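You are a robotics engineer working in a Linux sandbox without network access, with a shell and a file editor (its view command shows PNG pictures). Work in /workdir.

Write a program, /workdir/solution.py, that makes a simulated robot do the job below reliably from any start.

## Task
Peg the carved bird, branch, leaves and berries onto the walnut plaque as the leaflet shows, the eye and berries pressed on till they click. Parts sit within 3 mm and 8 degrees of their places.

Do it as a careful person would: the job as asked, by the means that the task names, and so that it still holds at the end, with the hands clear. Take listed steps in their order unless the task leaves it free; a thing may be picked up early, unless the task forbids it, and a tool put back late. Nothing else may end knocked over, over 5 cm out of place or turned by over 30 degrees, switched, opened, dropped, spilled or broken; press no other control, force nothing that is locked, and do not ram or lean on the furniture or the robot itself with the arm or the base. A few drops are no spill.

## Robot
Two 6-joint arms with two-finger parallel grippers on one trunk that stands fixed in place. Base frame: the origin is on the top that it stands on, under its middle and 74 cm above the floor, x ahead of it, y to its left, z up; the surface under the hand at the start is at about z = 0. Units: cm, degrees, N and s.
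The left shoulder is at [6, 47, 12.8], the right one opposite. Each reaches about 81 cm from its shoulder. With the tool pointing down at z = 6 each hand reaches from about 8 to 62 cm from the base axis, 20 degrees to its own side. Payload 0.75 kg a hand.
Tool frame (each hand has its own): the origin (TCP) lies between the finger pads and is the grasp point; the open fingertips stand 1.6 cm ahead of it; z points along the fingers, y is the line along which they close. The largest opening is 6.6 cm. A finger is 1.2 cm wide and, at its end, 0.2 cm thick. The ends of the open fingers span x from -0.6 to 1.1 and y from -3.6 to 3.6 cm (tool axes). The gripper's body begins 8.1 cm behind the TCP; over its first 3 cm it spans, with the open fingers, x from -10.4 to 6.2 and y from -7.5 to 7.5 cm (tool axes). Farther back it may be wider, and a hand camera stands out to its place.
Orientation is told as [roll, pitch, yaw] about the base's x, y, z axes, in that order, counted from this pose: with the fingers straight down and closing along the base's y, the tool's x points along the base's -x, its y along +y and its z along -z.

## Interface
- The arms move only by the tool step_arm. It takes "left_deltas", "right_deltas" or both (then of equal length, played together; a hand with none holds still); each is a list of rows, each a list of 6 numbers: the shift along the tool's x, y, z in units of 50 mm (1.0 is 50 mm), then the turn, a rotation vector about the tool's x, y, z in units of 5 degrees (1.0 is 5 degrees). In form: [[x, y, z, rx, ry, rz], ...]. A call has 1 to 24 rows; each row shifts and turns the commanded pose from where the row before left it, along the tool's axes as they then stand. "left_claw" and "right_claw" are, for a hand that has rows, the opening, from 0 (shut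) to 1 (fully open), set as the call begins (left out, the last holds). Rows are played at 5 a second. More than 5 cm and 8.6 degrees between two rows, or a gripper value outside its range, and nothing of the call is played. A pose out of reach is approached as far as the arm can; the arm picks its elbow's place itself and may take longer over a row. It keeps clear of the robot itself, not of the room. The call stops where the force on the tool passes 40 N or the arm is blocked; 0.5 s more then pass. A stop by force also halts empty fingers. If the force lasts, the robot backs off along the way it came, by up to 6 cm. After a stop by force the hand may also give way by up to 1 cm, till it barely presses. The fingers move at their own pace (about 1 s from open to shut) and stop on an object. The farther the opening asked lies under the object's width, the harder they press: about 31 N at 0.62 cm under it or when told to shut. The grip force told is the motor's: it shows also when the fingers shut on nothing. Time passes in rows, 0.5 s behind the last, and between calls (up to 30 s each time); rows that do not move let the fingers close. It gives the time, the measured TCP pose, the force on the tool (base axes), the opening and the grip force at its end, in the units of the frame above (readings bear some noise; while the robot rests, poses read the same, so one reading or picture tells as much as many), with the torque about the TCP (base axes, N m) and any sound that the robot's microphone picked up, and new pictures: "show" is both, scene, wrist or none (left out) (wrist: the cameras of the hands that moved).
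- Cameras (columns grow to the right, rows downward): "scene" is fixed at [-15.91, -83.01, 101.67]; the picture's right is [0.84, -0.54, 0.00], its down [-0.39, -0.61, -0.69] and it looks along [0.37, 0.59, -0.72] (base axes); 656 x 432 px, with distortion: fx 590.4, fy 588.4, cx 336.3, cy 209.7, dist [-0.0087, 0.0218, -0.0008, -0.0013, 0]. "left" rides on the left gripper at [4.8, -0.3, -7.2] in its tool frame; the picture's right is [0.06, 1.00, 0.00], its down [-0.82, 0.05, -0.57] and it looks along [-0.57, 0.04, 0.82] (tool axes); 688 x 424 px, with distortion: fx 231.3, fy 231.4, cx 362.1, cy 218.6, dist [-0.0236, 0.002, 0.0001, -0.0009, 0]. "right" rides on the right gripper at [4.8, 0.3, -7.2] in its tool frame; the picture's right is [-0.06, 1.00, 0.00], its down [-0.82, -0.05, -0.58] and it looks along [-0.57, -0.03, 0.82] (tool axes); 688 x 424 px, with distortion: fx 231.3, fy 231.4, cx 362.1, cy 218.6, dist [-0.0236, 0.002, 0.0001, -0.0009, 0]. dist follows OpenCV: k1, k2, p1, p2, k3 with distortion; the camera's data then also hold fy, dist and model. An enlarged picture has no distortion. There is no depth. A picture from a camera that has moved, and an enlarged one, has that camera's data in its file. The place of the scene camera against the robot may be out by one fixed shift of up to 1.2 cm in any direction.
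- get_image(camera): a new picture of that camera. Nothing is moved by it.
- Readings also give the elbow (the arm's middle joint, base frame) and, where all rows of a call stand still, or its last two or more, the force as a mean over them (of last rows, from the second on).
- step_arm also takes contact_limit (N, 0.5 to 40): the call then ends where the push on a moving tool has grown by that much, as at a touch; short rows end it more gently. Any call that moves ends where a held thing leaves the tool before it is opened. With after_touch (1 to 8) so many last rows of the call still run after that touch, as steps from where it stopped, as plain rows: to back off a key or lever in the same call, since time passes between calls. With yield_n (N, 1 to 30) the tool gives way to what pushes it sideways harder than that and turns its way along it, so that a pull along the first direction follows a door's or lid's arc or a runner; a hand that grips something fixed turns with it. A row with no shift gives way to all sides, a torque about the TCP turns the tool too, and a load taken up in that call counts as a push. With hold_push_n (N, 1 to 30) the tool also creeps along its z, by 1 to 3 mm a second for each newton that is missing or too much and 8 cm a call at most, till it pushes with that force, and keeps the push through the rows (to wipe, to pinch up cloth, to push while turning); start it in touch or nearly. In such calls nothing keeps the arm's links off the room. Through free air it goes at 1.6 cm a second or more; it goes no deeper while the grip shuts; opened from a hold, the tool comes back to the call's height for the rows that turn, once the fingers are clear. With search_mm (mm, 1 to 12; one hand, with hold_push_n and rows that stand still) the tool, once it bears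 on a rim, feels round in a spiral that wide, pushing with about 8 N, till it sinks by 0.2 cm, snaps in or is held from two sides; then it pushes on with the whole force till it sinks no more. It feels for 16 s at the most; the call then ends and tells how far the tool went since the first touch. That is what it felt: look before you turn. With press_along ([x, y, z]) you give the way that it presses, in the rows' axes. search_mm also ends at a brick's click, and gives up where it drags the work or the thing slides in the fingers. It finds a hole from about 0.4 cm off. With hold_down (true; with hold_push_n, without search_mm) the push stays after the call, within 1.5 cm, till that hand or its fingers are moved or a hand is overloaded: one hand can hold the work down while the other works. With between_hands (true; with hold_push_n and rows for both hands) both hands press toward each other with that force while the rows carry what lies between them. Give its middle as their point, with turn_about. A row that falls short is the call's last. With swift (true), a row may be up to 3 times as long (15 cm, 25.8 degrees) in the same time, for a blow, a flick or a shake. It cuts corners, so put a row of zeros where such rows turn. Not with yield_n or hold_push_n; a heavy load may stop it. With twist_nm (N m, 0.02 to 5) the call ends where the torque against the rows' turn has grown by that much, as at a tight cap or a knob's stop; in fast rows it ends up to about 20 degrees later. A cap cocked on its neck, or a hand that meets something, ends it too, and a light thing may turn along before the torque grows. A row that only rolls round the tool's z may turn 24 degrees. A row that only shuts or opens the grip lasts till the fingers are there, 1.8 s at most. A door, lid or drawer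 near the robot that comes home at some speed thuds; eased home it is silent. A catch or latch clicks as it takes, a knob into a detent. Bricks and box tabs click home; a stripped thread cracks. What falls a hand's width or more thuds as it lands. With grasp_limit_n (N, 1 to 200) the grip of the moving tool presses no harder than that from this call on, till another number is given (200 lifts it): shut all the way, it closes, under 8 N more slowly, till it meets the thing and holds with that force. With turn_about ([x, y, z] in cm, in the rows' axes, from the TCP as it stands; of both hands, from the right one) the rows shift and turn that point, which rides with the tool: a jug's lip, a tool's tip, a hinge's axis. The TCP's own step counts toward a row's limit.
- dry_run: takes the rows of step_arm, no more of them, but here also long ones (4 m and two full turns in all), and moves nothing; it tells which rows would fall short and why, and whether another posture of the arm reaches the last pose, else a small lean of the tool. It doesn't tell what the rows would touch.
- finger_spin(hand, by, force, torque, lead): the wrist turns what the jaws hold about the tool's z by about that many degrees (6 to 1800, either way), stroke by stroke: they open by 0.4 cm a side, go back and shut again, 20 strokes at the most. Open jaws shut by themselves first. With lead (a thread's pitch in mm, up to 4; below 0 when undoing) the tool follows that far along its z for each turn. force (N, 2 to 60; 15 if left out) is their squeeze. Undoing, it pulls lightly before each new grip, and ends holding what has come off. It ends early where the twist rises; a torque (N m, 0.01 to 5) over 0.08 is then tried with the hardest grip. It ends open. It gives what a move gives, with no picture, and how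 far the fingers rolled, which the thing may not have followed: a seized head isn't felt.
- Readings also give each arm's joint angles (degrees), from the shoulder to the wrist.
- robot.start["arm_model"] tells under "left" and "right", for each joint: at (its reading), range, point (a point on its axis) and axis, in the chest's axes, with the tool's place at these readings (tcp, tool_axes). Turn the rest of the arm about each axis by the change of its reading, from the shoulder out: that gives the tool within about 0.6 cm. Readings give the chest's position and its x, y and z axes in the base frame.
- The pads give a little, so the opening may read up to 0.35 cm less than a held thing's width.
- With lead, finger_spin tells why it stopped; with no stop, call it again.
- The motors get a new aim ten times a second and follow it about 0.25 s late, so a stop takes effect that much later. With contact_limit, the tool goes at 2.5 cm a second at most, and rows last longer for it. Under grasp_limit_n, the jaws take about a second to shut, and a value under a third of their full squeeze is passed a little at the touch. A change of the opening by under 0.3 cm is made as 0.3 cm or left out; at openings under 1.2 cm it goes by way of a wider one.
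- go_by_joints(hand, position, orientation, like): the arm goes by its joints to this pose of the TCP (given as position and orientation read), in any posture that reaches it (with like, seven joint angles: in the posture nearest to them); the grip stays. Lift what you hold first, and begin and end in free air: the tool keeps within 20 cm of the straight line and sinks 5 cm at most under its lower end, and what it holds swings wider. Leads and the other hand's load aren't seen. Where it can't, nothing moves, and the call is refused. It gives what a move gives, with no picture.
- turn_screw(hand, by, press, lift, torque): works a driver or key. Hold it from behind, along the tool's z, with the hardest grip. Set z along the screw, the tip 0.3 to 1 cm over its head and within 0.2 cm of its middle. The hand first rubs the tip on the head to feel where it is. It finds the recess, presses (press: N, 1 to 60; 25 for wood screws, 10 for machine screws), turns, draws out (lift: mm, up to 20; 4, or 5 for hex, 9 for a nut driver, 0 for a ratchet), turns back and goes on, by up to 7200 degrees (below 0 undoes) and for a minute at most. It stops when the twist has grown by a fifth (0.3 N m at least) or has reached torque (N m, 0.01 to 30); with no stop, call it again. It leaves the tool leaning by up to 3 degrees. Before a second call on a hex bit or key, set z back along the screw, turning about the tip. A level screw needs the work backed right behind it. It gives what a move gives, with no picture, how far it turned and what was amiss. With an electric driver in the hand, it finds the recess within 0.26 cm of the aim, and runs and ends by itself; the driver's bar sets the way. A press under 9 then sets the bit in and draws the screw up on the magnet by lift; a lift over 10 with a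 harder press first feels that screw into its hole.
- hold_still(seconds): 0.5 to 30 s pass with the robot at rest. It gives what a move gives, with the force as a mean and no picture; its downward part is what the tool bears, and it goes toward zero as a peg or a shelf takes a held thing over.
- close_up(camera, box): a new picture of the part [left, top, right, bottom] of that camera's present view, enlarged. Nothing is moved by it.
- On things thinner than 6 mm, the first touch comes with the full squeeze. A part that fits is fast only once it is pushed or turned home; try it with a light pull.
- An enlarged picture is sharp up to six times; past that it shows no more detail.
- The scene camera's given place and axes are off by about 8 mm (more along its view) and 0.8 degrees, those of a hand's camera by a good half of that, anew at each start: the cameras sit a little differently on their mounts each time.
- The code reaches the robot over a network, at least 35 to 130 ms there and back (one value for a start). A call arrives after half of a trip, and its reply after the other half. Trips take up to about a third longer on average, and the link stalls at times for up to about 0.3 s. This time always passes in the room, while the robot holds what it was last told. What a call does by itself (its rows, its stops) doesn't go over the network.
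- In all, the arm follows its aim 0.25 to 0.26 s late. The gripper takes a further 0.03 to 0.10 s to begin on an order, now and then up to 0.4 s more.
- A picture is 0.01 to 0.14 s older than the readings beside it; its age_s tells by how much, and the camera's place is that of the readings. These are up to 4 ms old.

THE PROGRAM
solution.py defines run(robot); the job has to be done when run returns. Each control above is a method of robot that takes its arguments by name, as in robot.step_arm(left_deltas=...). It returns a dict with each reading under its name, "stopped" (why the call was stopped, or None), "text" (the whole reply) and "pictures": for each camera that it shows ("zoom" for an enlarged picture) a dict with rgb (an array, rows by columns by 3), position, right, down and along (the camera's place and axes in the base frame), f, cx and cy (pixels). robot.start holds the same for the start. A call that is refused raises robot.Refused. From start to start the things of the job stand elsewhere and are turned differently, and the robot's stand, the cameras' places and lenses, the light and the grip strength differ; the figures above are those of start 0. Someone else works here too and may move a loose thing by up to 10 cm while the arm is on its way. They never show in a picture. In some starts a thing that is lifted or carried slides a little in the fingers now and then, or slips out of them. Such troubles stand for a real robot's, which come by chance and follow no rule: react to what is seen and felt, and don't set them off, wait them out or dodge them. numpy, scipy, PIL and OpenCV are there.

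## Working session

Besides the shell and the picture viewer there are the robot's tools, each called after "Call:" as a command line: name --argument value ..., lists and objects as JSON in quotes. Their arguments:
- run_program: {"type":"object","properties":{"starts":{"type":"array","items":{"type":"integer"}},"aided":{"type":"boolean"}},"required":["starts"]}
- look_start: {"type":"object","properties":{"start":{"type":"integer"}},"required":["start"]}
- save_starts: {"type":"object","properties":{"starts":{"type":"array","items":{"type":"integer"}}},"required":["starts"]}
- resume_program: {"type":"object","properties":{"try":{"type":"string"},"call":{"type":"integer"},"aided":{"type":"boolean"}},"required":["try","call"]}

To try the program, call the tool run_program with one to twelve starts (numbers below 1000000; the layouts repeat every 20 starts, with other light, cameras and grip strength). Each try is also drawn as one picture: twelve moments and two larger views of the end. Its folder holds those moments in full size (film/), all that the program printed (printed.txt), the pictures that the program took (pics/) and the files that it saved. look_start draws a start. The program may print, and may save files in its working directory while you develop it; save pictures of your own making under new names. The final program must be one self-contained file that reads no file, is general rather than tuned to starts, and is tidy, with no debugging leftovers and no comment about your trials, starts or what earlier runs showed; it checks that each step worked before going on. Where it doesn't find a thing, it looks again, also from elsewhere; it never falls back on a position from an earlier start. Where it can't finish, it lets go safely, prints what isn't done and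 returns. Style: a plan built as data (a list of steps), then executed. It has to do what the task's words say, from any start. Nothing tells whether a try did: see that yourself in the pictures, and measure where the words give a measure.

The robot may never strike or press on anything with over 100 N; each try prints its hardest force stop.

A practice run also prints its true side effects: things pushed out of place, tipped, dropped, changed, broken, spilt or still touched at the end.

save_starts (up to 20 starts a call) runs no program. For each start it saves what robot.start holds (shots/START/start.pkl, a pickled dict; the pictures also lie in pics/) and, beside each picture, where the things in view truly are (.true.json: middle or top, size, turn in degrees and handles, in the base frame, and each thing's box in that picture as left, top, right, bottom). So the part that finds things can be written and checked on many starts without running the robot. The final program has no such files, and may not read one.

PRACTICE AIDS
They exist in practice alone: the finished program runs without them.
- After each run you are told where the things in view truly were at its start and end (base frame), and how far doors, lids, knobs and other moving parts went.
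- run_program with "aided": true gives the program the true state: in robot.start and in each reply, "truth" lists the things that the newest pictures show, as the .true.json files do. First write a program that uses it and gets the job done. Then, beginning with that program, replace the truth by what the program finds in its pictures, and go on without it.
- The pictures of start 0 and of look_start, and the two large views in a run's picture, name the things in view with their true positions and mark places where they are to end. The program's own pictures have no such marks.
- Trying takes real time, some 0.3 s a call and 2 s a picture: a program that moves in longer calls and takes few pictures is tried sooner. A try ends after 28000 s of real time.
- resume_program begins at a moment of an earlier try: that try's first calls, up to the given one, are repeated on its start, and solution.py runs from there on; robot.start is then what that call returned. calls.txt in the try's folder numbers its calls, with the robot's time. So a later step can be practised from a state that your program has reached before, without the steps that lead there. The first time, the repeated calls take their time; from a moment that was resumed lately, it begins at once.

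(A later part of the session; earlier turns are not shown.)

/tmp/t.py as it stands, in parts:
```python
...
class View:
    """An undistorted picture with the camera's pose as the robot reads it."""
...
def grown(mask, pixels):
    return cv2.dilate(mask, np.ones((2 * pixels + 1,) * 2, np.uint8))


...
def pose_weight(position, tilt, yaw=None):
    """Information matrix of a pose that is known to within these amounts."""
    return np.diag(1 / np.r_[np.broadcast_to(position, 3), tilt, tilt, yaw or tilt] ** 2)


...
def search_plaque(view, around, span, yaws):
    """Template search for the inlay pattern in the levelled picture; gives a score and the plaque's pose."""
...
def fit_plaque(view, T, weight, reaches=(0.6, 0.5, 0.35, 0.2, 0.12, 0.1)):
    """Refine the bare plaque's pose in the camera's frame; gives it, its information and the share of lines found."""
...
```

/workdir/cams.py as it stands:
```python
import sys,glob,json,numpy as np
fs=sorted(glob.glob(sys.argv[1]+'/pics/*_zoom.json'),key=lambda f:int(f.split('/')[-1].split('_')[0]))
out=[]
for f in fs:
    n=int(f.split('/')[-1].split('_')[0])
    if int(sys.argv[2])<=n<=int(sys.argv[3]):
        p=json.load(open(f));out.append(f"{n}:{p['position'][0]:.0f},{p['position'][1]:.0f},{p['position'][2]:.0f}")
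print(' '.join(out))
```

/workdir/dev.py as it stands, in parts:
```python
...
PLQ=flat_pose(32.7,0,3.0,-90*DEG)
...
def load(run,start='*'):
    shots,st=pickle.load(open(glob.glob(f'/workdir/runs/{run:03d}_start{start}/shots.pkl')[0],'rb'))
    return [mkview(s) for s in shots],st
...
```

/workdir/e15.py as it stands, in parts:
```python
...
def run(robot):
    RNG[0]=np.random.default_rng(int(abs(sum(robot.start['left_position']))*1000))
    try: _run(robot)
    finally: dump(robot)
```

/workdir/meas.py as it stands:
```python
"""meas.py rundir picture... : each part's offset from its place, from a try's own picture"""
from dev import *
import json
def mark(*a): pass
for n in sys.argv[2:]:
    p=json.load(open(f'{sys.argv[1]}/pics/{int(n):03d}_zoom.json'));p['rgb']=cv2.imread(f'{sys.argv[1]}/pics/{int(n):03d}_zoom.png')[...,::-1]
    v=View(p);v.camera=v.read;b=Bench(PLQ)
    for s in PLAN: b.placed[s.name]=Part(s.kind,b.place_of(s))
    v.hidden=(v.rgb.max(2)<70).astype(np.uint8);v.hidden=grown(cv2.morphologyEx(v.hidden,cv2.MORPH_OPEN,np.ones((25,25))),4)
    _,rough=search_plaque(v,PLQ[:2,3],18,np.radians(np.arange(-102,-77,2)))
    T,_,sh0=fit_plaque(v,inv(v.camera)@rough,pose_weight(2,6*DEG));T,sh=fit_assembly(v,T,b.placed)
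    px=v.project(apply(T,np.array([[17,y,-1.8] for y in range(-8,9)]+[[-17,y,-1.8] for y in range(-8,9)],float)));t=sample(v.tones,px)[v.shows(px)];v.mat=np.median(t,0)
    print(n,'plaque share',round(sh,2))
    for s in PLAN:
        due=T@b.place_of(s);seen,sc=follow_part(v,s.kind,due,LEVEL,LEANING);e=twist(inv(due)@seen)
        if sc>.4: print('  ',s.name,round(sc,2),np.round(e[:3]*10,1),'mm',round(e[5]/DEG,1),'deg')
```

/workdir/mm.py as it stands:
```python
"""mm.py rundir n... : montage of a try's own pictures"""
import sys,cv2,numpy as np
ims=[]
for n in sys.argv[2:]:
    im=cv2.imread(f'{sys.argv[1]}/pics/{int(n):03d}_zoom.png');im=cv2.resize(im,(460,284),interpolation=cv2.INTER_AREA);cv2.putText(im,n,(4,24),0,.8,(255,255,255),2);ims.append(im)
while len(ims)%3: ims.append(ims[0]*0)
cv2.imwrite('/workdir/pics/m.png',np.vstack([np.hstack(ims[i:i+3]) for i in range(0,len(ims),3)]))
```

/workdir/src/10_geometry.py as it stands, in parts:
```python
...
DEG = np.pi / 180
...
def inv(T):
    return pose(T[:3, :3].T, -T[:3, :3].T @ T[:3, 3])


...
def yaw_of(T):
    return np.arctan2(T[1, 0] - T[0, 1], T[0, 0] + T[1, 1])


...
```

View /workdir/pics/m.png

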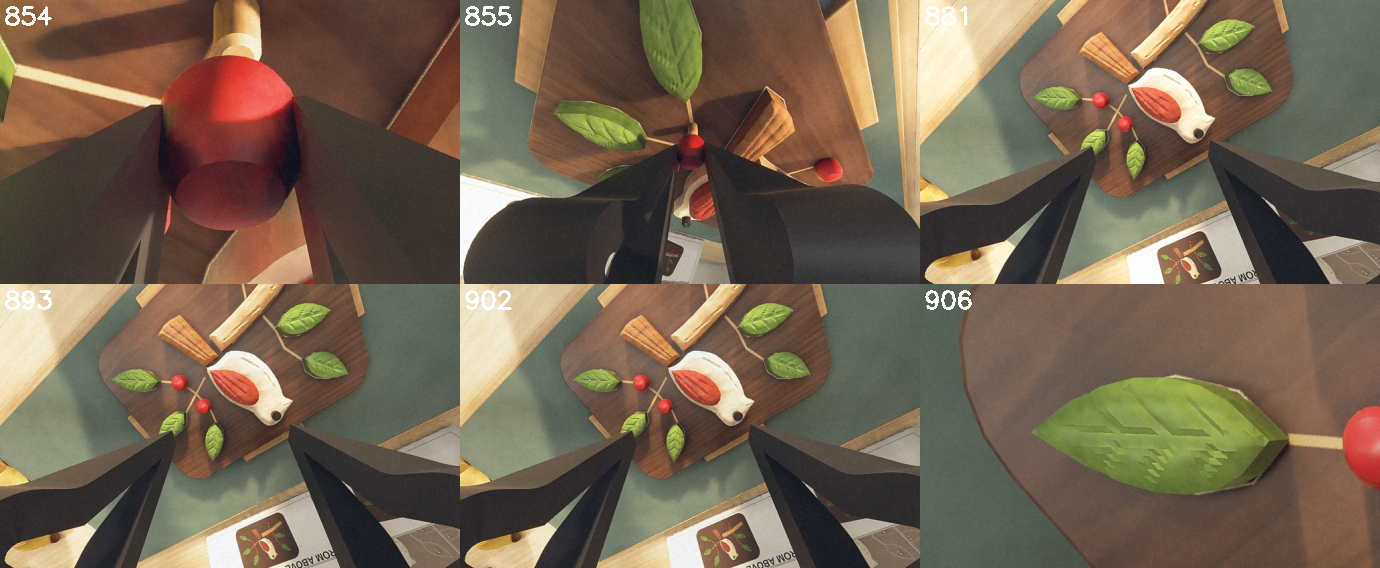

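```bash
cd /workdir && ls runs/057_start129/film && python -c "
import cv2,glob
f=sorted(glob.glob('runs/057_start129/film/*.png'))[-1]
im=cv2.imread(f);print(f,im.shape)
im=cv2.imread('runs/057_start129/film.png');print(im.shape)
"; python cams.py runs/057_start129 700 830; python cams.py runs/057_start132 0 2000
```

```text
00_0s.png
01_49s.png
02_80s.png
03_128s.png
04_177s.png
05_224s.png
06_316s.png
07_391s.png
08_540s.png
09_746s.png
10_831s.png
11_967s.png
runs/057_start129/film/11_967s.png (400, 640, 3)
(1000, 1280, 3)
701:22,-14,13 702:22,-14,13 704:43,-12,16 706:41,-11,13 728:41,-11,12 731:29,7,15 732:29,7,15 734:30,7,14 735:30,7,14 755:50,-29,17 758:46,-29,13 779:46,-29,12 782:35,-8,15 783:35,-8,15 785:36,-8,13 786:36,-8,13 800:36,-8,12 804:36,-8,15 805:36,-8,15 809:29,-4,16 828:42,-35,17 830:35,-35,12
1:30,9,32 3:35,-25,30 7:27,3,21 10:33,9,19 12:38,5,18 15:25,15,16 17:29,11,18 20:31,3,20 22:22,4,16 26:29,-2,21 29:32,-9,18 31:37,-5,18 34:25,-14,15 36:29,-11,18 39:30,-3,19 41:23,-4,16 45:40,8,25 47:41,21,28 50:40,21,30 52:29,21,31 54:18,21,31 58:40,-8,24 60:41,-21,28 63:40,-21,30 65:29,-21,30 67:18,-21,30 70:49,-19,23 72:49,-19,25 76:51,-30,9 95:51,-30,7 97:30,-6,10 98:30,-6,10 100:30,-6,9 101:30,-6,9 123:30,-6,11 124:30,-6,11 127:31,31,19 130:30,36,14 147:30,36,13 149:33,-0,15 150:33,-0,15 152:33,-0,13 153:33,-0,13 173:32,-1,14 174:32,-1,14 201:33,-0,14 202:33,-0,14 238:32,-0,15 239:32,-0,15 241:27,22,22 243:25,26,14 256:25,26,13 258:30,-1,15 259:30,-1,15 261:30,-1,14 262:30,-1,14 277:31,-2,16 278:31,-2,16 280:49,35,19 283:46,39,13 300:46,39,12 303:38,2,16 304:38,2,16 306:38,2,15 307:38,2,15 323:38,2,17 324:38,2,17 327:37,20,16 329:32,19,13 342:33,19,12 345:39,7,15 346:39,7,15 348:39,7,14 349:39,7,14 360:33,-21,18 364:34,-20,15 382:34,-20,14 385:39,9,16 386:39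,9,16 388:39,9,15 389:39,9,15 407:39,9,16 408:39,9,16 411:23,-18,19 413:21,-21,14 432:21,-21,13 434:31,-22,13 445:26,-21,19 449:20,-21,12 466:20,-21,11 468:30,3,13 469:30,3,13 471:30,3,12 472:30,3,12 489:30,3,13 490:30,3,13 492:25,-30,19 494:26,-25,14 507:26,-25,13 509:35,-3,15 510:35,-3,15 512:35,-3,14 513:35,-3,14 538:35,-3,15 539:35,-3,15 541:16,-25,18 544:22,-30,8 557:22,-30,7 560:26,-22,14 568:27,-25,20 570:27,-34,9 585:27,-34,7 588:25,-22,14 600:27,-24,19 602:23,-26,14 619:22,-26,13 622:33,-5,15 623:33,-5,15 625:33,-5,14 626:33,-5,14 646:33,-5,15 647:33,-5,15 649:19,-10,17 651:12,-10,11 669:12,-10,10 671:26,-28,11 682:27,-21,19 684:31,-22,14 704:31,-22,13 706:25,-13,15 707:25,-13,15 709:25,-13,14 710:25,-13,14 725:25,-13,14 726:25,-13,14 760:25,-13,16 761:25,-13,16 763:33,-27,17 765:29,-26,13 777:28,-27,13 780:30,7,15 781:30,7,15 783:30,7,14 785:30,7,14 804:47,-6,17 806:42,-9,12 820:42,-9,11 822:36,-10,14 823:36,-10,14 826:36,-10,13 827:36,-10,13 846:46,-33,17 848:39,-33,12 861:38,-33,11 863:25,-10,13 864:25,-10,13 866:25,-10,12 867:25,-10,12 887:33,-0,23 888:33,-0,23 890:33,-0,24 891:33,-0,24 893:33,-0,24 894:33,-0,24 896:33,-0,24 897:33,-0,24 899:33,-0,24 900:33,-0,24 902:33,-0,24 903:33,-0,24 905:33,-0,24 906:33,-0,24 908:33,-0,24 909:33,-0,24 911:33,-0,24 912:33,-0,24
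```

View /workdir/runs/057_start129/film.png

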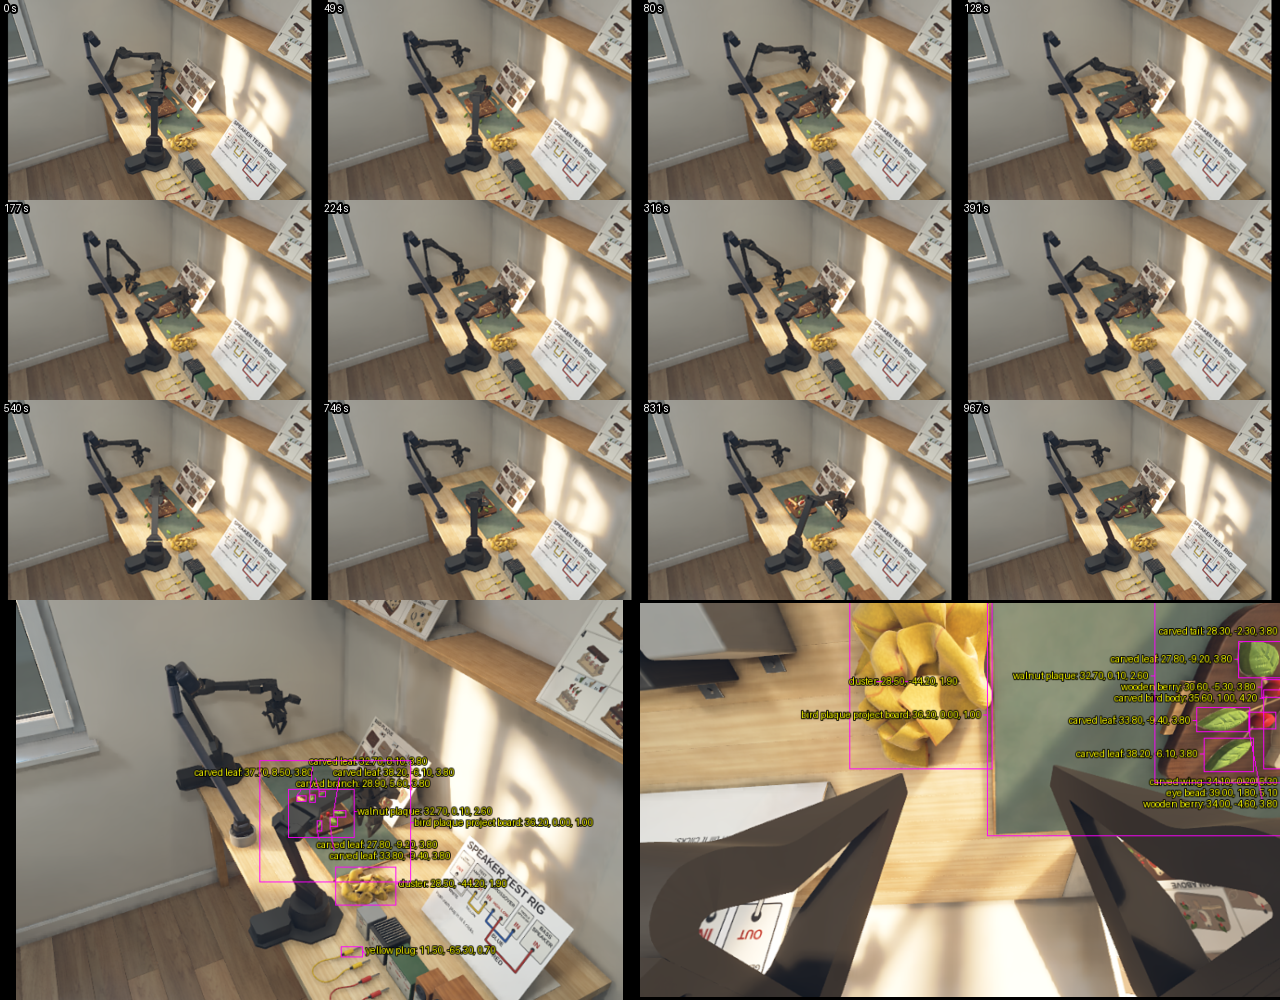

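```bash
cd /workdir && python meas.py runs/057_start129 855 852; grep -n -i "snap" runs/057_start129/calls.txt | head; head -5 runs/057_start132/calls.txt | cut -c1-300
```

```text
855 plaque share 0.72
   branch 0.41 [-0.9 -0.7  0.3] mm 0.5 deg
   tail 0.9 [-0.4 -0.2  0.1] mm 0.4 deg
   wing 0.84 [4.8 0.7 2.7] mm 0.4 deg
   eye 0.92 [-1.9  2.5 -0.7] mm -0.5 deg
   leaf 3 0.77 [0.1 0.1 0.3] mm -0.2 deg
   leaf 4 0.81 [ 0.1 -0.4  0.2] mm 1.1 deg
   leaf 5 0.9 [ 0.4 -0.2  0.8] mm -0.9 deg
   berry 1 0.9 [-5.9 -0.2 -3.5] mm 0.7 deg
852 plaque share 0.76
   branch 0.72 [ 0.5 -0.3  0.4] mm 0.0 deg
   tail 0.84 [-0.5 -0.3 -0.4] mm 0.5 deg
   wing 0.85 [-0.2  0.1  0.6] mm 1.4 deg
   eye 0.89 [-1.8  2.7 -0.4] mm -0.1 deg
   leaf 3 0.95 [0.5 0.3 0.2] mm -0.1 deg
   leaf 4 0.93 [ 0.  -0.4  0.2] mm 0.5 deg
   leaf 5 0.93 [ 0.5 -0.4  1.1] mm -1.3 deg
   berry 1 0.9 [-6.4  0.3 -4.5] mm -8.0 deg
   berry 2 0.81 [-0.2 -0.1  0.2] mm -0.1 deg
   berry 3 0.42 [-5.7 -0.3  0.1] mm 0.4 deg
1 0.1 s close_up
2 3.5 s step_arm
3 3.5 s close_up
4 6.0 s step_arm
5 9.3 s step_arm
```

```bash
cd /workdir && cat src/85_skills.py
```

```text
# --------------------------------------------------------------------------------- handling parts

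# Weights, in the tool's axes, for fitting a part that sits fast between the fingers and one that has slid.
HELD_FAST = np.diag(1 / np.r_[0.3, 0.3, 0.015, np.radians([0.05, 0.1, 5])] ** 2)
HELD_SLID = np.diag(1 / np.r_[0.3, 0.3, 0.3, np.radians([0.1, 5, 5])] ** 2)
# Where the hand aims, beside the place that it sees, in its successive goes at a peg: tool x, tool y and yaw.
PEG_TRIALS = [(0, 0, 0), (0, 0, 0), (0.11, 0, 2), (-0.11, 0, -2), (0, 0.1, -2), (0, -0.1, 2),
              (0.22, 0, 0), (-0.22, 0, 0)]
# The pushes, in turn, that seat a part, that click home a held one, and that click home one under the fingertips.
SEATING, CLICKING, PRESSING = (4, 8), (11, 14), (4, 8, 11, 14, 17, 20, 23, 26, 29)
SQUEEZE_TO_MOVE, SQUEEZE_TO_PEG = 12, 200
ASKEW = 6 * DEG      # a seated part that is turned farther than this is set anew
DRAG = 2.8           # how far a part is drawn out of a tight spot


@dataclass
class Hold:
    """A part between an arm's fingers, posed in the tool's frame."""
    arm: Arm
    part: Part
    pose: np.ndarray
    grip: Grip
    clicks: int          # the arm's count of clicks when it took the part

    @property
    def caught(self):
        """The part has clicked home, so it must not be lifted."""
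        return self.arm.clicks > self.clicks

    @property
    def kind(self):
        return self.part.kind

    @property
    def lost(self):
        return self.arm.opening < 0.5 * min(self.grip.width, 1.6)

    @property
    def hull(self):
        return hand_hull(round(self.grip.width, 1))


def check_hold(worker, hold):
    """See how the part now sits between the fingers; tells whether it was seen."""
    arm, kind = hold.arm, hold.kind
    if hold.lost:
        raise Setback("the part is not between the fingers")
    frame = np.kron(np.eye(2), hold.pose[:3, :3])
    weights = [frame.T @ weight @ frame for weight in (HELD_FAST, HELD_SLID)]
    T, score, view = worker.track(arm, kind, arm.tool @ hold.pose, *weights)
    if score < 0.65:
        slides = [shift(x, 0, z) @ about(FINGERTIP - 0.4 * UP, [0, pitch * DEG, 0])
                  for x, z, pitch in product((-0.5, 0, 0.5), (-0.3, 0, 0.4), range(-36, 37, 18))]
        slides += [about(FINGERTIP, UP * yaw * DEG) for yaw in (-22, -15, -8, 8, 15, 22)]
        fits = [fit_part(view, kind, arm.fingers @ slide @ hold.pose, LEANING, FAR_REACHES[1:]) for slide in slides]
        seen, better = max(fits, key=lambda fit: fit[1])
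        log('slid?', better, tw(inv(hold.pose) @ inv(arm.fingers) @ seen))  #DEV
        if better > score + 0.2:
            T, score = view.camera @ seen, better
            mark(view, kind, seen)  #DEV
    if score > 0.45:
        hold.pose = inv(arm.tool) @ T
    return score > 0.45


def is_slight(change):
    return np.linalg.norm(change[:3, 3]) < 0.3 and np.linalg.norm(twist(change)[3:]) < 6 * DEG


def come_over(worker, part, step):
    """Choose a move, bring the hand over the part and see it from there; gives the move, or None if there is none."""
    TAG[0] = 'over'  #DEV
    for attempt in range(3):
        planner = Planner(worker.arms, worker.bench, part, step)
        move = planner.next_move()
        if move is None:
            return None
        log('MOVE', step.name, move.cost, move.arm.side, 'final' if move.final else where(step.kind, move.end), tw(move.grip.tool), move.grip.opening)  #DEV
        worker.use(move.arm)
        worker.fly(move.arm, shift(0, 0, 3.5) @ move.start @ move.grip.tool)
        level = abs(move.start[2, 2]) > 0.999 or part.kind.round
        weights = (ON_SIDE,) * 2 if on_side(part.kind, move.start) else (LEVEL if level else LEANING, LEANING)
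        seen, score, view = worker.track(move.arm, part.kind, part.pose @ inv(planner.start) @ move.start, *weights)
        if score < 0.45:
            break
        seen = right_way_up(view, part.kind, seen)
        part.pose = seen = levelled(part.kind, seen, planner.heights) if level else seen
        start = worker.bench.on_floor(part.kind, seen)
        if is_slight(inv(move.start) @ start) or (attempt or part.kind.round) and strain(
                move.arm, start @ move.grip.tool, move.grip.hull, planner.heights) < np.inf:
            worker.bench.tried.append(start @ move.grip.tool)
            move.start = seen
            return move
    worker.bench.tried.append(move.start @ move.grip.tool)
    raise Setback("the part was not seen clearly from the hand")


def pick(worker, part, move):
    """Take the part and lift it a little."""
    TAG[0] = 'pick'  #DEV
    arm, grip = move.arm, move.grip
    goal = move.start @ grip.tool
    part.urgent = True
    arm.set_opening(grip.opening)
    arm.go(shift(*2.2 * approach(goal)) @ goal, 1.0)
    arm.centre(goal, FINGERTIP, 0.12)
    arm.lower(goal, FINGERTIP, 0.4, 5)
    arm.centre(goal, FINGERTIP, 0.15)
    if arm.lower(goal, FINGERTIP, -0.15 * on_side(part.kind, move.start), 5, slack=0.1) > 0.4:
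        raise Setback("the fingers met something beside the part")
    arm.set_opening(0, SQUEEZE_TO_PEG if move.final else SQUEEZE_TO_MOVE)
    log('gripped', arm.opening, 'of', grip.width, tw(inv(goal) @ arm.tool))  #DEV
    held = inv(arm.tool) @ move.start
    held[1, 3] = inv(grip.tool)[1, 3]
    worker.hold = hold = Hold(arm, part, held, grip, arm.clicks)
    arm.go(shift(0, 0, 2.5) @ arm.tool, 1.0)
    check_hold(worker, hold)
    return hold


def let_go(worker, hold):
    """Leave the held part where it is."""
    arm = hold.arm
    hold.part.pose = arm.tool @ hold.pose
    arm.set_opening(arm.opening + 2 * FINGER_ROOMS[0])
    worker.hold = None
    arm.go(shift(*3.5 * approach(arm.tool)) @ arm.tool, 1.0)
    arm.set_opening(WIDEST)


def carry(worker, hold, T):
    worker.fly(hold.arm, T @ inv(hold.pose), apply(hold.pose, hold.kind.shape.corners), hold.part)


def set_down(worker, hold, spot, hand):
    """Lay the held part on this spot of the mat, with the hand turned so."""
    def end():
        return resting(hold.kind, lift(spot[:2], MAT_TOP), hand @ hold.pose[:3, :3])

    TAG[0] = 'down'  #DEV
    carry(worker, hold, shift(0, 0, 2.5) @ end())
    check_hold(worker, hold)
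    arm, goal = hold.arm, end() @ inv(hold.pose)
    arm.go(shift(0, 0, 1.2) @ goal, 1.0)
    arm.lower(goal, hold.pose[:3, 3], -0.25, 2.5)
    log('set down', arm.height_over(goal, hold.pose[:3, 3]), arm.force)  #DEV
    arm.ease()
    let_go(worker, hold)


def put_aside(worker, hold, skip):
    """Lay the held part on a free spot of the mat, past the first few, with the hand leaning as it does now."""
    arm, planner = hold.arm, Planner(worker.arms, worker.bench, hold.part)
    for spot, yaw in product(planner.spots()[skip:], np.radians([0, 45, -45, 90, -90, 135, -135, 180])):
        hand = turn([0, 0, yaw]) @ arm.tool[:3, :3]
        end = resting(hold.kind, spot, hand @ hold.pose[:3, :3])
        tool = shift(0, 0, 1.2) @ end @ inv(hold.pose)
        if planner.is_free(end) and strain(arm, tool, hold.hull, planner.heights) < np.inf:
            return set_down(worker, hold, spot, hand)
    raise Failure("there is no room to lay the part down")


def aim_at_peg(worker, hold, step, place):
    """The tool's pose that seats the held part, from a fresh look at the part and the plaque."""
    if not check_hold(worker, hold):
        raise Setback("the part was not seen between the fingers")
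    goal = worker.locate_plaque(hold.arm, hold) @ place @ inv(hold.pose)
    heights = worker.bench.heights(hold.part, step)
    slid = not is_slight(hold.grip.tool @ hold.pose)
    if slid and strain(hold.arm, shift(0, 0, 0.25) @ goal, hold.hull, heights) == np.inf:
        raise Setback("the part has slid too far in the fingers")
    return goal


def peg(worker, hold, step, place):
    """Set the held part on its peg and push it home."""
    TAG[0] = 'peg'  #DEV
    arm = hold.arm
    carry(worker, hold, shift(0, 0, step.peg + 2.5) @ worker.bench.plaque @ place)
    goal = aim_at_peg(worker, hold, step, place)
    for x, y, yaw in PEG_TRIALS:
        arm.go(shift(0, 0, step.peg + 1.0) @ goal, 1.0)
        goal = aim_at_peg(worker, hold, step, place)
        point = apply(hold.pose, lift(np.mean(step.kind.holes, 0), 0))
        aside = lift(goal[:2, :2] @ [x, y], 0)
        aim = shift(*aside) @ about(apply(goal, point), UP * yaw * DEG * (len(step.kind.holes) == 1)) @ goal
        arm.lower(aim, point, step.peg + 0.25, 4)
        arm.centre(aim, point, 0.05)
        arm.lower(aim, point, step.peg - 0.2, 3)
        arm.lower(aim, point, 0.05, 3, slack=0.12)
        if not hold.caught:
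            arm.bear_down(point, SEATING)
        left = arm.height_over(aim, point)
        log('entered', step.name, (x, y, yaw), left, np.round((apply(goal, point) - apply(arm.tool, point)) * 10, 1), arm.force)  #DEV
        entered = left < (0.55 * step.peg if step.click else 0.25)
        if entered and step.click and not hold.caught:
            arm.bear_down(point, CLICKING)
        arm.ease()
        if entered and step.click and not hold.caught and check_hold(worker, hold):
            entered = tilt_of(arm.tool @ hold.pose) < 18 * DEG
            log('upright?', tilt_of(arm.tool @ hold.pose) / DEG)  #DEV
        if entered or hold.caught:
            return let_go(worker, hold)
    raise Setback("the part would not go onto its peg")


def hover(worker, tops, heights):
    """Bring a hand over the first of these points, set to touch each with its shut fingertips; gives arm and pose."""
    options = []
    for arm, lean, yaw in product(worker.arms_for(tops[0]), (0, 15, -15), range(0, 360, 30)):
        tools = [hand_pose(top, yaw * DEG, lean * DEG) @ shift(*-FINGERTIP) for top in tops]
        cost = max(strain(arm, shift(0, 0, 0.6) @ tool, hand_hull(0), heights) for tool in tools)
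        options.append((cost + 1.4 * abs(lean), arm, tools[0]))
    cost, arm, goal = min(options, key=lambda option: option[0])
    if cost == np.inf:
        raise Setback("the fingertips cannot get at the part")
    worker.use(arm)
    worker.fly(arm, shift(0, 0, 3.5) @ goal)
    return arm, goal


def touch(arm, goal, above):
    """Shut the fingers and bring their tips down on a top that stands at most so far above its goal."""
    arm.set_opening(0)
    arm.lower(goal, FINGERTIP, above + 0.3, 4)
    arm.centre(goal, FINGERTIP, 0.08)
    arm.lower(goal, FINGERTIP, 0.1, 3, slack=0.05)


def lift_off(arm):
    arm.ease()
    arm.go(shift(0, 0, 3.5) @ arm.tool, 1.0)
    arm.set_opening(WIDEST)


def press(worker, step, T):
    """Press the part at this seat down onto its peg with the shut fingertips; tells whether it was felt to be down."""
    TAG[0] = 'press'  #DEV
    top = apply(T, [*np.mean(step.kind.holes, 0), step.kind.shape.size[2]])
    arm, goal = hover(worker, [top], worker.bench.heights(covering=step))
    seen, score, view = worker.track(arm, step.kind, T, LEVEL, LEANING)
    if score > 0.45:
        goal = shift(*view.toward(apply(seen @ inv(T), top), top[2]) - top) @ goal
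    clicks = arm.clicks
    touch(arm, goal, step.peg)
    if arm.clicks == clicks:
        arm.bear_down(FINGERTIP, PRESSING if step.click else SEATING)
    left = arm.height_over(goal, FINGERTIP)
    log('pressed', left, arm.force, tilt_of(goal) / DEG)  #DEV
    lift_off(arm)
    return left < 0.25


def drag(worker, part):
    """Draw a part that cannot be gripped a little way toward open ground, under the shut fingertips."""
    TAG[0] = 'drag'  #DEV
    heights, points = worker.bench.heights(without=part), apply(part.pose, part.kind.shape.points)
    inner = np.argsort(np.linalg.norm((points - part.middle)[:, :2], axis=1))[:len(points) // 3]
    top = lift(part.middle[:2], points[inner, 2].max())
    room = cv2.distanceTransform((heights < part.middle[2] - 0.2).astype(np.uint8), cv2.DIST_L2, 3) / MAP_SCALE
    paths = [np.linspace(0, DRAG, 9)[:, None] * [np.cos(way), np.sin(way), 0] for way in np.radians(range(0, 360, 15))]
    path = max(paths, key=lambda path: np.log(0.1 + height_at(room, points + path[:, None]).clip(0, 8)).sum())
    part.urgent, part.score = False, 0.9 * part.score
    arm, goal = hover(worker, top + path[::4], heights)
    log('DRAG', top, path[-1], arm.side)  #DEV
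    touch(arm, shift(0, 0, -0.4) @ goal, 0.6)
    arm.bear_down(FINGERTIP, SEATING[:1])
    start = apply(arm.tool, FINGERTIP)
    for due in start + path[1:]:
        arm.nudge(path[1])
        behind = due - apply(arm.tool, FINGERTIP)
        log('  drag', behind, arm.force)  #DEV
        if np.hypot(*behind[:2]) > 1 or behind[2] > 0.6:
            break
    part.pose = shift(*lift((apply(arm.tool, FINGERTIP) - start)[:2], 0)) @ part.pose
    lift_off(arm)


def seat_error(worker, step, place):
    """How the step's part sits, as a twist from its place; None where the busy arm's camera does not see it there.

    The sideways error is the one that the part has if it is down: a view from above tells little of its height.
    """
    TAG[0] = 'verify'  #DEV
    plaque, placed = worker.locate_plaque(worker.busy), worker.bench.placed
    others = [Part(part.kind, plaque @ part.pose) for name, part in placed.items() if name not in (step.name, step.on)]
    T, score, view = worker.track(worker.busy, step.kind, plaque @ place, LEVEL, LEANING, others)
    seen, due = (apply(where, step.kind.shape.middle) for where in (T, plaque @ place))
    error = twist(inv(plaque @ place) @ shift(*view.toward(seen, due[2]) - seen) @ T)
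    error[2] = seen[2] - due[2]
    log('seat', step.name, np.round(error / np.repeat([.1, DEG], 3), 1))  #DEV
    return error if score > 0.4 else None


def settle(worker, step, place, clicks, felt_down):
    """Make sure that the part sits home on its peg, pressing it where it does not; tells whether it does."""
    for presses in range(4):
        if step.click and worker.clicks > clicks:
            worker.bench.note_placed(step, place)
            return True
        error = seat_error(worker, step, place)
        if error is None or np.hypot(*error[:2]) > 0.45 or np.linalg.norm(error[3:5]) > 15 * DEG:
            return False
        if not step.kind.round and abs(error[5]) > ASKEW:
            return False
        if felt_down and not step.click and error[2] < 0.55 and np.hypot(*error[:2]) < 0.25:
            worker.bench.note_placed(step, place @ flat_pose(*error[:2], 0, error[5]))
            return True
        if presses < 3:
            felt_down = press(worker, step, worker.bench.plaque @ place)
    return False


def recover(worker):
    """Leave the busy hand empty, open and clear of the bench."""
    TAG[0] = 'recover'  #DEV
    for attempt in range(4):
        try:
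            arm, hold = worker.busy, worker.hold
            if hold and hold.caught:
                arm.ease()
                return let_go(worker, hold)
            if hold:
                arm.set_opening(0)
                hold.part.pose = arm.tool @ hold.pose
                hold.part.pose[2, 3] += worker.bench.floor(hold.part.middle) + 0.7 - hold.part.middle[2]
            if hold and not hold.lost:
                put_aside(worker, hold, 5 * attempt)
            else:
                worker.hold = None
                if room_below(worker.bench.heights(), arm.tool, hand_hull(WIDEST)) < 1:
                    arm.go(shift(0, 0, 2.5) @ arm.tool, 1.0)
                arm.set_opening(WIDEST)
            return
        except Setback:
            log('RECOVER FAILED', sys.exc_info()[1])  #DEV
            continue
    raise Failure("the hand cannot get clear")


def advance(worker, step, clicks):
    """Take the next move toward seating a step's part; tells whether the part then sits home."""
    bench = worker.bench
    if bench.plaque_lost:
        worker.find_plaque()
    place = bench.place_of(step)
    if step.click and worker.clicks > clicks:
        return settle(worker, step, place, clicks, True)
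    part = worker.find(step.kind)
    off = inv(bench.plaque @ place) @ part.pose
    aligned = tilt_of(off) < 12 * DEG and (step.kind.round or abs(yaw_of(off)) < ASKEW)
    if aligned and np.hypot(*off[:2, 3]) < 0.35:
        if settle(worker, step, place @ flat_pose(0, 0, 0, yaw_of(off) * step.kind.round), clicks, False):
            return True
    move = come_over(worker, part, step)
    if move is None:
        print(f"The {step.name} cannot be gripped where it lies, so it is drawn out.")
        drag(worker, part)
        return False
    hold = pick(worker, part, move)
    if not move.final:
        set_down(worker, hold, move.end[:3, 3], (move.end @ move.grip.tool)[:3, :3])
        return False
    place = inv(bench.plaque) @ move.end
    peg(worker, hold, step, place)
    if not settle(worker, step, place, clicks, True):
        raise Setback("the part does not sit home on its peg")
    return True


def fit_step(worker, step):
    """Bring one part to its place, trying again after setbacks."""
    clicks = worker.clicks
    for _ in range(16):
        try:
            if advance(worker, step, clicks):
                return
        except Setback as setback:
            log('SETBACK', setback)  #DEV
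            print(f"Setback with the {step.name}: {setback}.")
            recover(worker)
    raise Failure("there were too many setbacks")
```

```bash
cd /workdir && python mm.py runs/057_start132 98 101 124 150 153 174 202 239 259 262 278 304 && cp pics/m.png pics/m1.png && python mm.py runs/057_start132 469 490 510 539 623 647 707 710 726 761 781 887 && cp pics/m.png pics/m2.png
```

```text
(no output)
```

View /workdir/pics/m1.png

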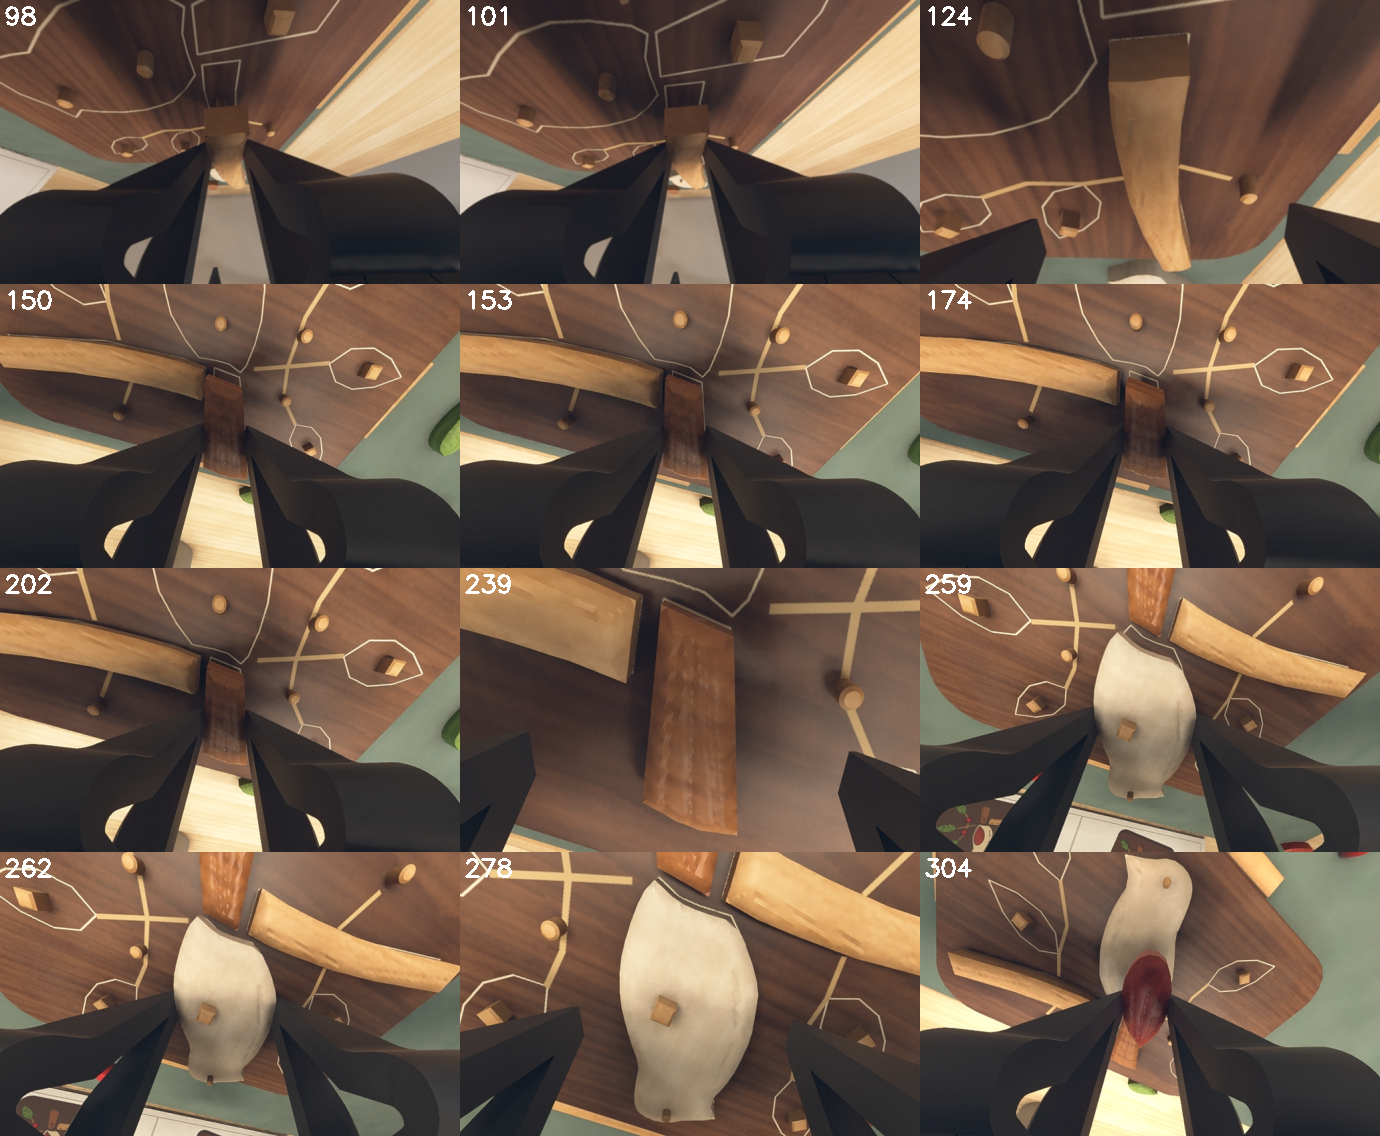

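View /workdir/pics/m2.png

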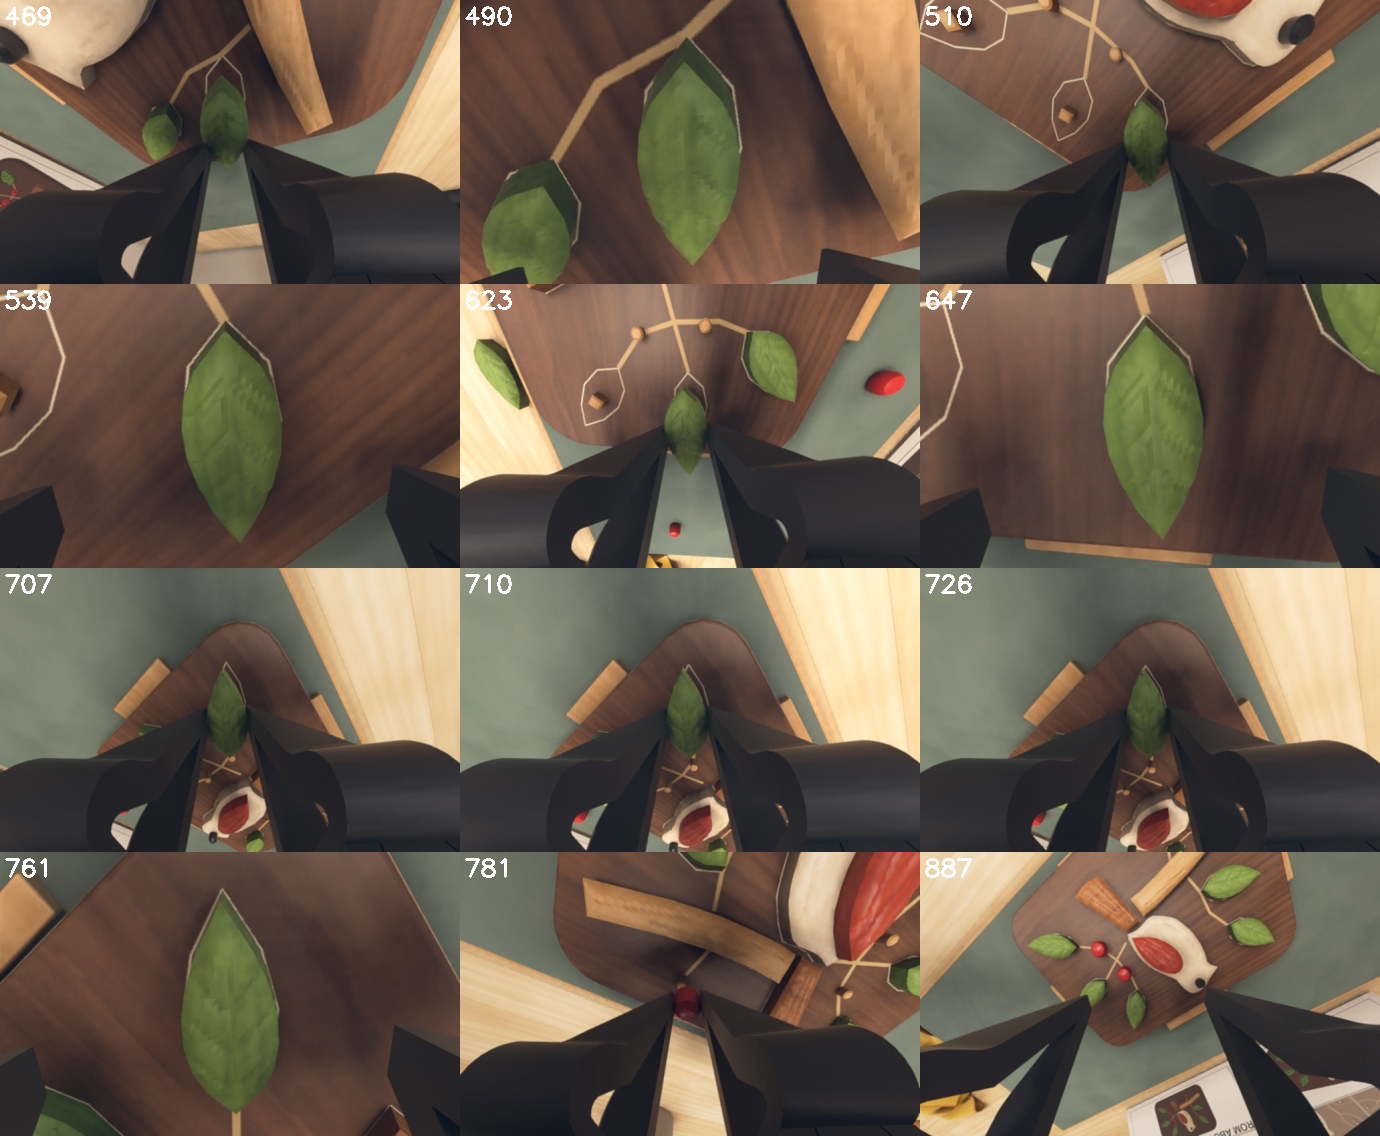

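```bash
cd /workdir && cat > tilt.py <<'E'
"""tilt.py rundir picture... : the plaque's pose, by the read camera, in a try's own pictures"""
from dev import *
import json
def mark(*a): pass
for n in sys.argv[2:]:
    p=json.load(open(f'{sys.argv[1]}/pics/{int(n):03d}_zoom.json'));p['rgb']=cv2.imread(f'{sys.argv[1]}/pics/{int(n):03d}_zoom.png')[...,::-1]
    v=View(p);v.camera=v.read
    v.hidden=(v.rgb.max(2)<60).astype(np.uint8);v.hidden=grown(cv2.morphologyEx(v.hidden,cv2.MORPH_OPEN,np.ones((25,25))),4)
    try:
        _,rough=search_plaque(v,PLQ[:2,3],6,np.radians(np.arange(-102,-77,2)))
        T,_,sh=fit_plaque(v,inv(v.camera)@rough,pose_weight(2,6*DEG))
        W=v.read@T
        print(n,round(sh,2),'cam',np.round(p['position'],2),'plaque',np.round(W[:3,3],2),'normal',np.round(np.degrees(W[:2,2]),1),'yaw',round(yaw_of(W)/DEG,1))
    except Exception as e: print(n,repr(e))
E
python tilt.py runs/057_start132 150 153 174 202 259 262 887; sed -n 148,240p runs/057_start132/calls.txt | tr '\n' ';'
```

```text
150 0.0 cam [32.64 -0.27 14.92] plaque [47.2  13.63  3.  ] normal [-0.  0.] yaw -88.0
153 0.0 cam [32.63 -0.25 13.23] plaque [47.07 13.62  3.  ] normal [0. 0.] yaw -88.0
174 0.0 cam [31.59 -0.69 13.93] plaque [47.2  13.63  3.  ] normal [0. 0.] yaw -88.0
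202 0.0 cam [32.52 -0.23 13.63] plaque [46.6  12.84  3.6 ] normal [-0. -0.] yaw -88.0
259 0.01 cam [30.49 -1.36 15.23] plaque [46.12 13.44  3.64] normal [ 0.1 -0.1] yaw -88.1
262 0.0 cam [30.49 -1.3  14.14] plaque [45.87 13.73  3.53] normal [-0.1 -0.1] yaw -86.5
887 0.0 cam [32.76 -0.22 23.38] plaque [46.82 14.5   3.  ] normal [ 0. -0.] yaw -92.0
148 202.8 s step_arm;149 204.5 s step_arm;150 204.6 s close_up;151 204.8 s close_up;152 205.7 s step_arm;153 206.4 s step_arm;154 207.2 s step_arm;155 207.9 s step_arm;156 208.7 s step_arm;157 209.4 s step_arm;158 210.2 s step_arm;159 210.9 s step_arm;160 211.7 s step_arm;161 212.4 s step_arm;162 213.2 s step_arm;163 214.0 s step_arm;164 214.7 s step_arm;165 215.5 s step_arm;166 216.2 s step_arm;167 217.0 s step_arm;168 217.7 s step_arm;169 218.5 s step_arm;170 219.2 s step_arm;171 220.0 s step_arm;172 220.8 s step_arm;173 221.5 s step_arm;174 222.7 s step_arm;175 224.4 s step_arm;176 224.5 s close_up;177 224.6 s close_up;178 225.4 s step_arm;179 226.2 s step_arm;180 226.9 s step_arm;181 227.7 s step_arm;182 228.4 s step_arm;183 229.2 s step_arm;184 230.0 s step_arm;185 230.7 s step_arm;186 231.5 s step_arm;187 232.2 s step_arm;188 233.0 s step_arm;189 233.7 s step_arm;190 234.5 s step_arm;191 235.3 s step_arm;192 236.0 s step_arm;193 236.8 s step_arm;194 237.5 s step_arm;195 238.3 s step_arm;196 239.1 s step_arm;197 239.8 s step_arm;198 240.6 s step_arm;199 241.3 s step_arm;200 242.1 s step_arm;201 242.8 s step_arm;202 243.6 s step_arm;203 244.3 s step_arm;204 245.1 s step_arm;205 245.8 s step_arm;206 246.6 s step_arm;207 247.8 s step_arm;208 249.0 s step_arm;209 251.0 s step_arm;210 252.1 s step_arm;211 252.2 s close_up;212 252.3 s close_up;213 254.7 s step_arm;214 254.8 s close_up;215 259.2 s step_arm;216 259.3 s close_up;217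 260.6 s step_arm;218 261.8 s step_arm;219 262.5 s step_arm;220 263.3 s step_arm;221 264.0 s step_arm;222 264.8 s step_arm;223 265.5 s step_arm;224 266.3 s step_arm;225 267.1 s step_arm;226 268.7 s step_arm;227 270.4 s step_arm;228 270.5 s close_up;229 274.8 s step_arm;230 274.9 s close_up;231 275.0 s close_up;232 276.2 s step_arm;233 276.2 s close_up;234 276.4 s close_up;235 277.2 s step_arm;236 278.0 s step_arm;237 278.9 s step_arm;238 279.7 s step_arm;239 280.4 s step_arm;240 281.3 s step_arm;
```

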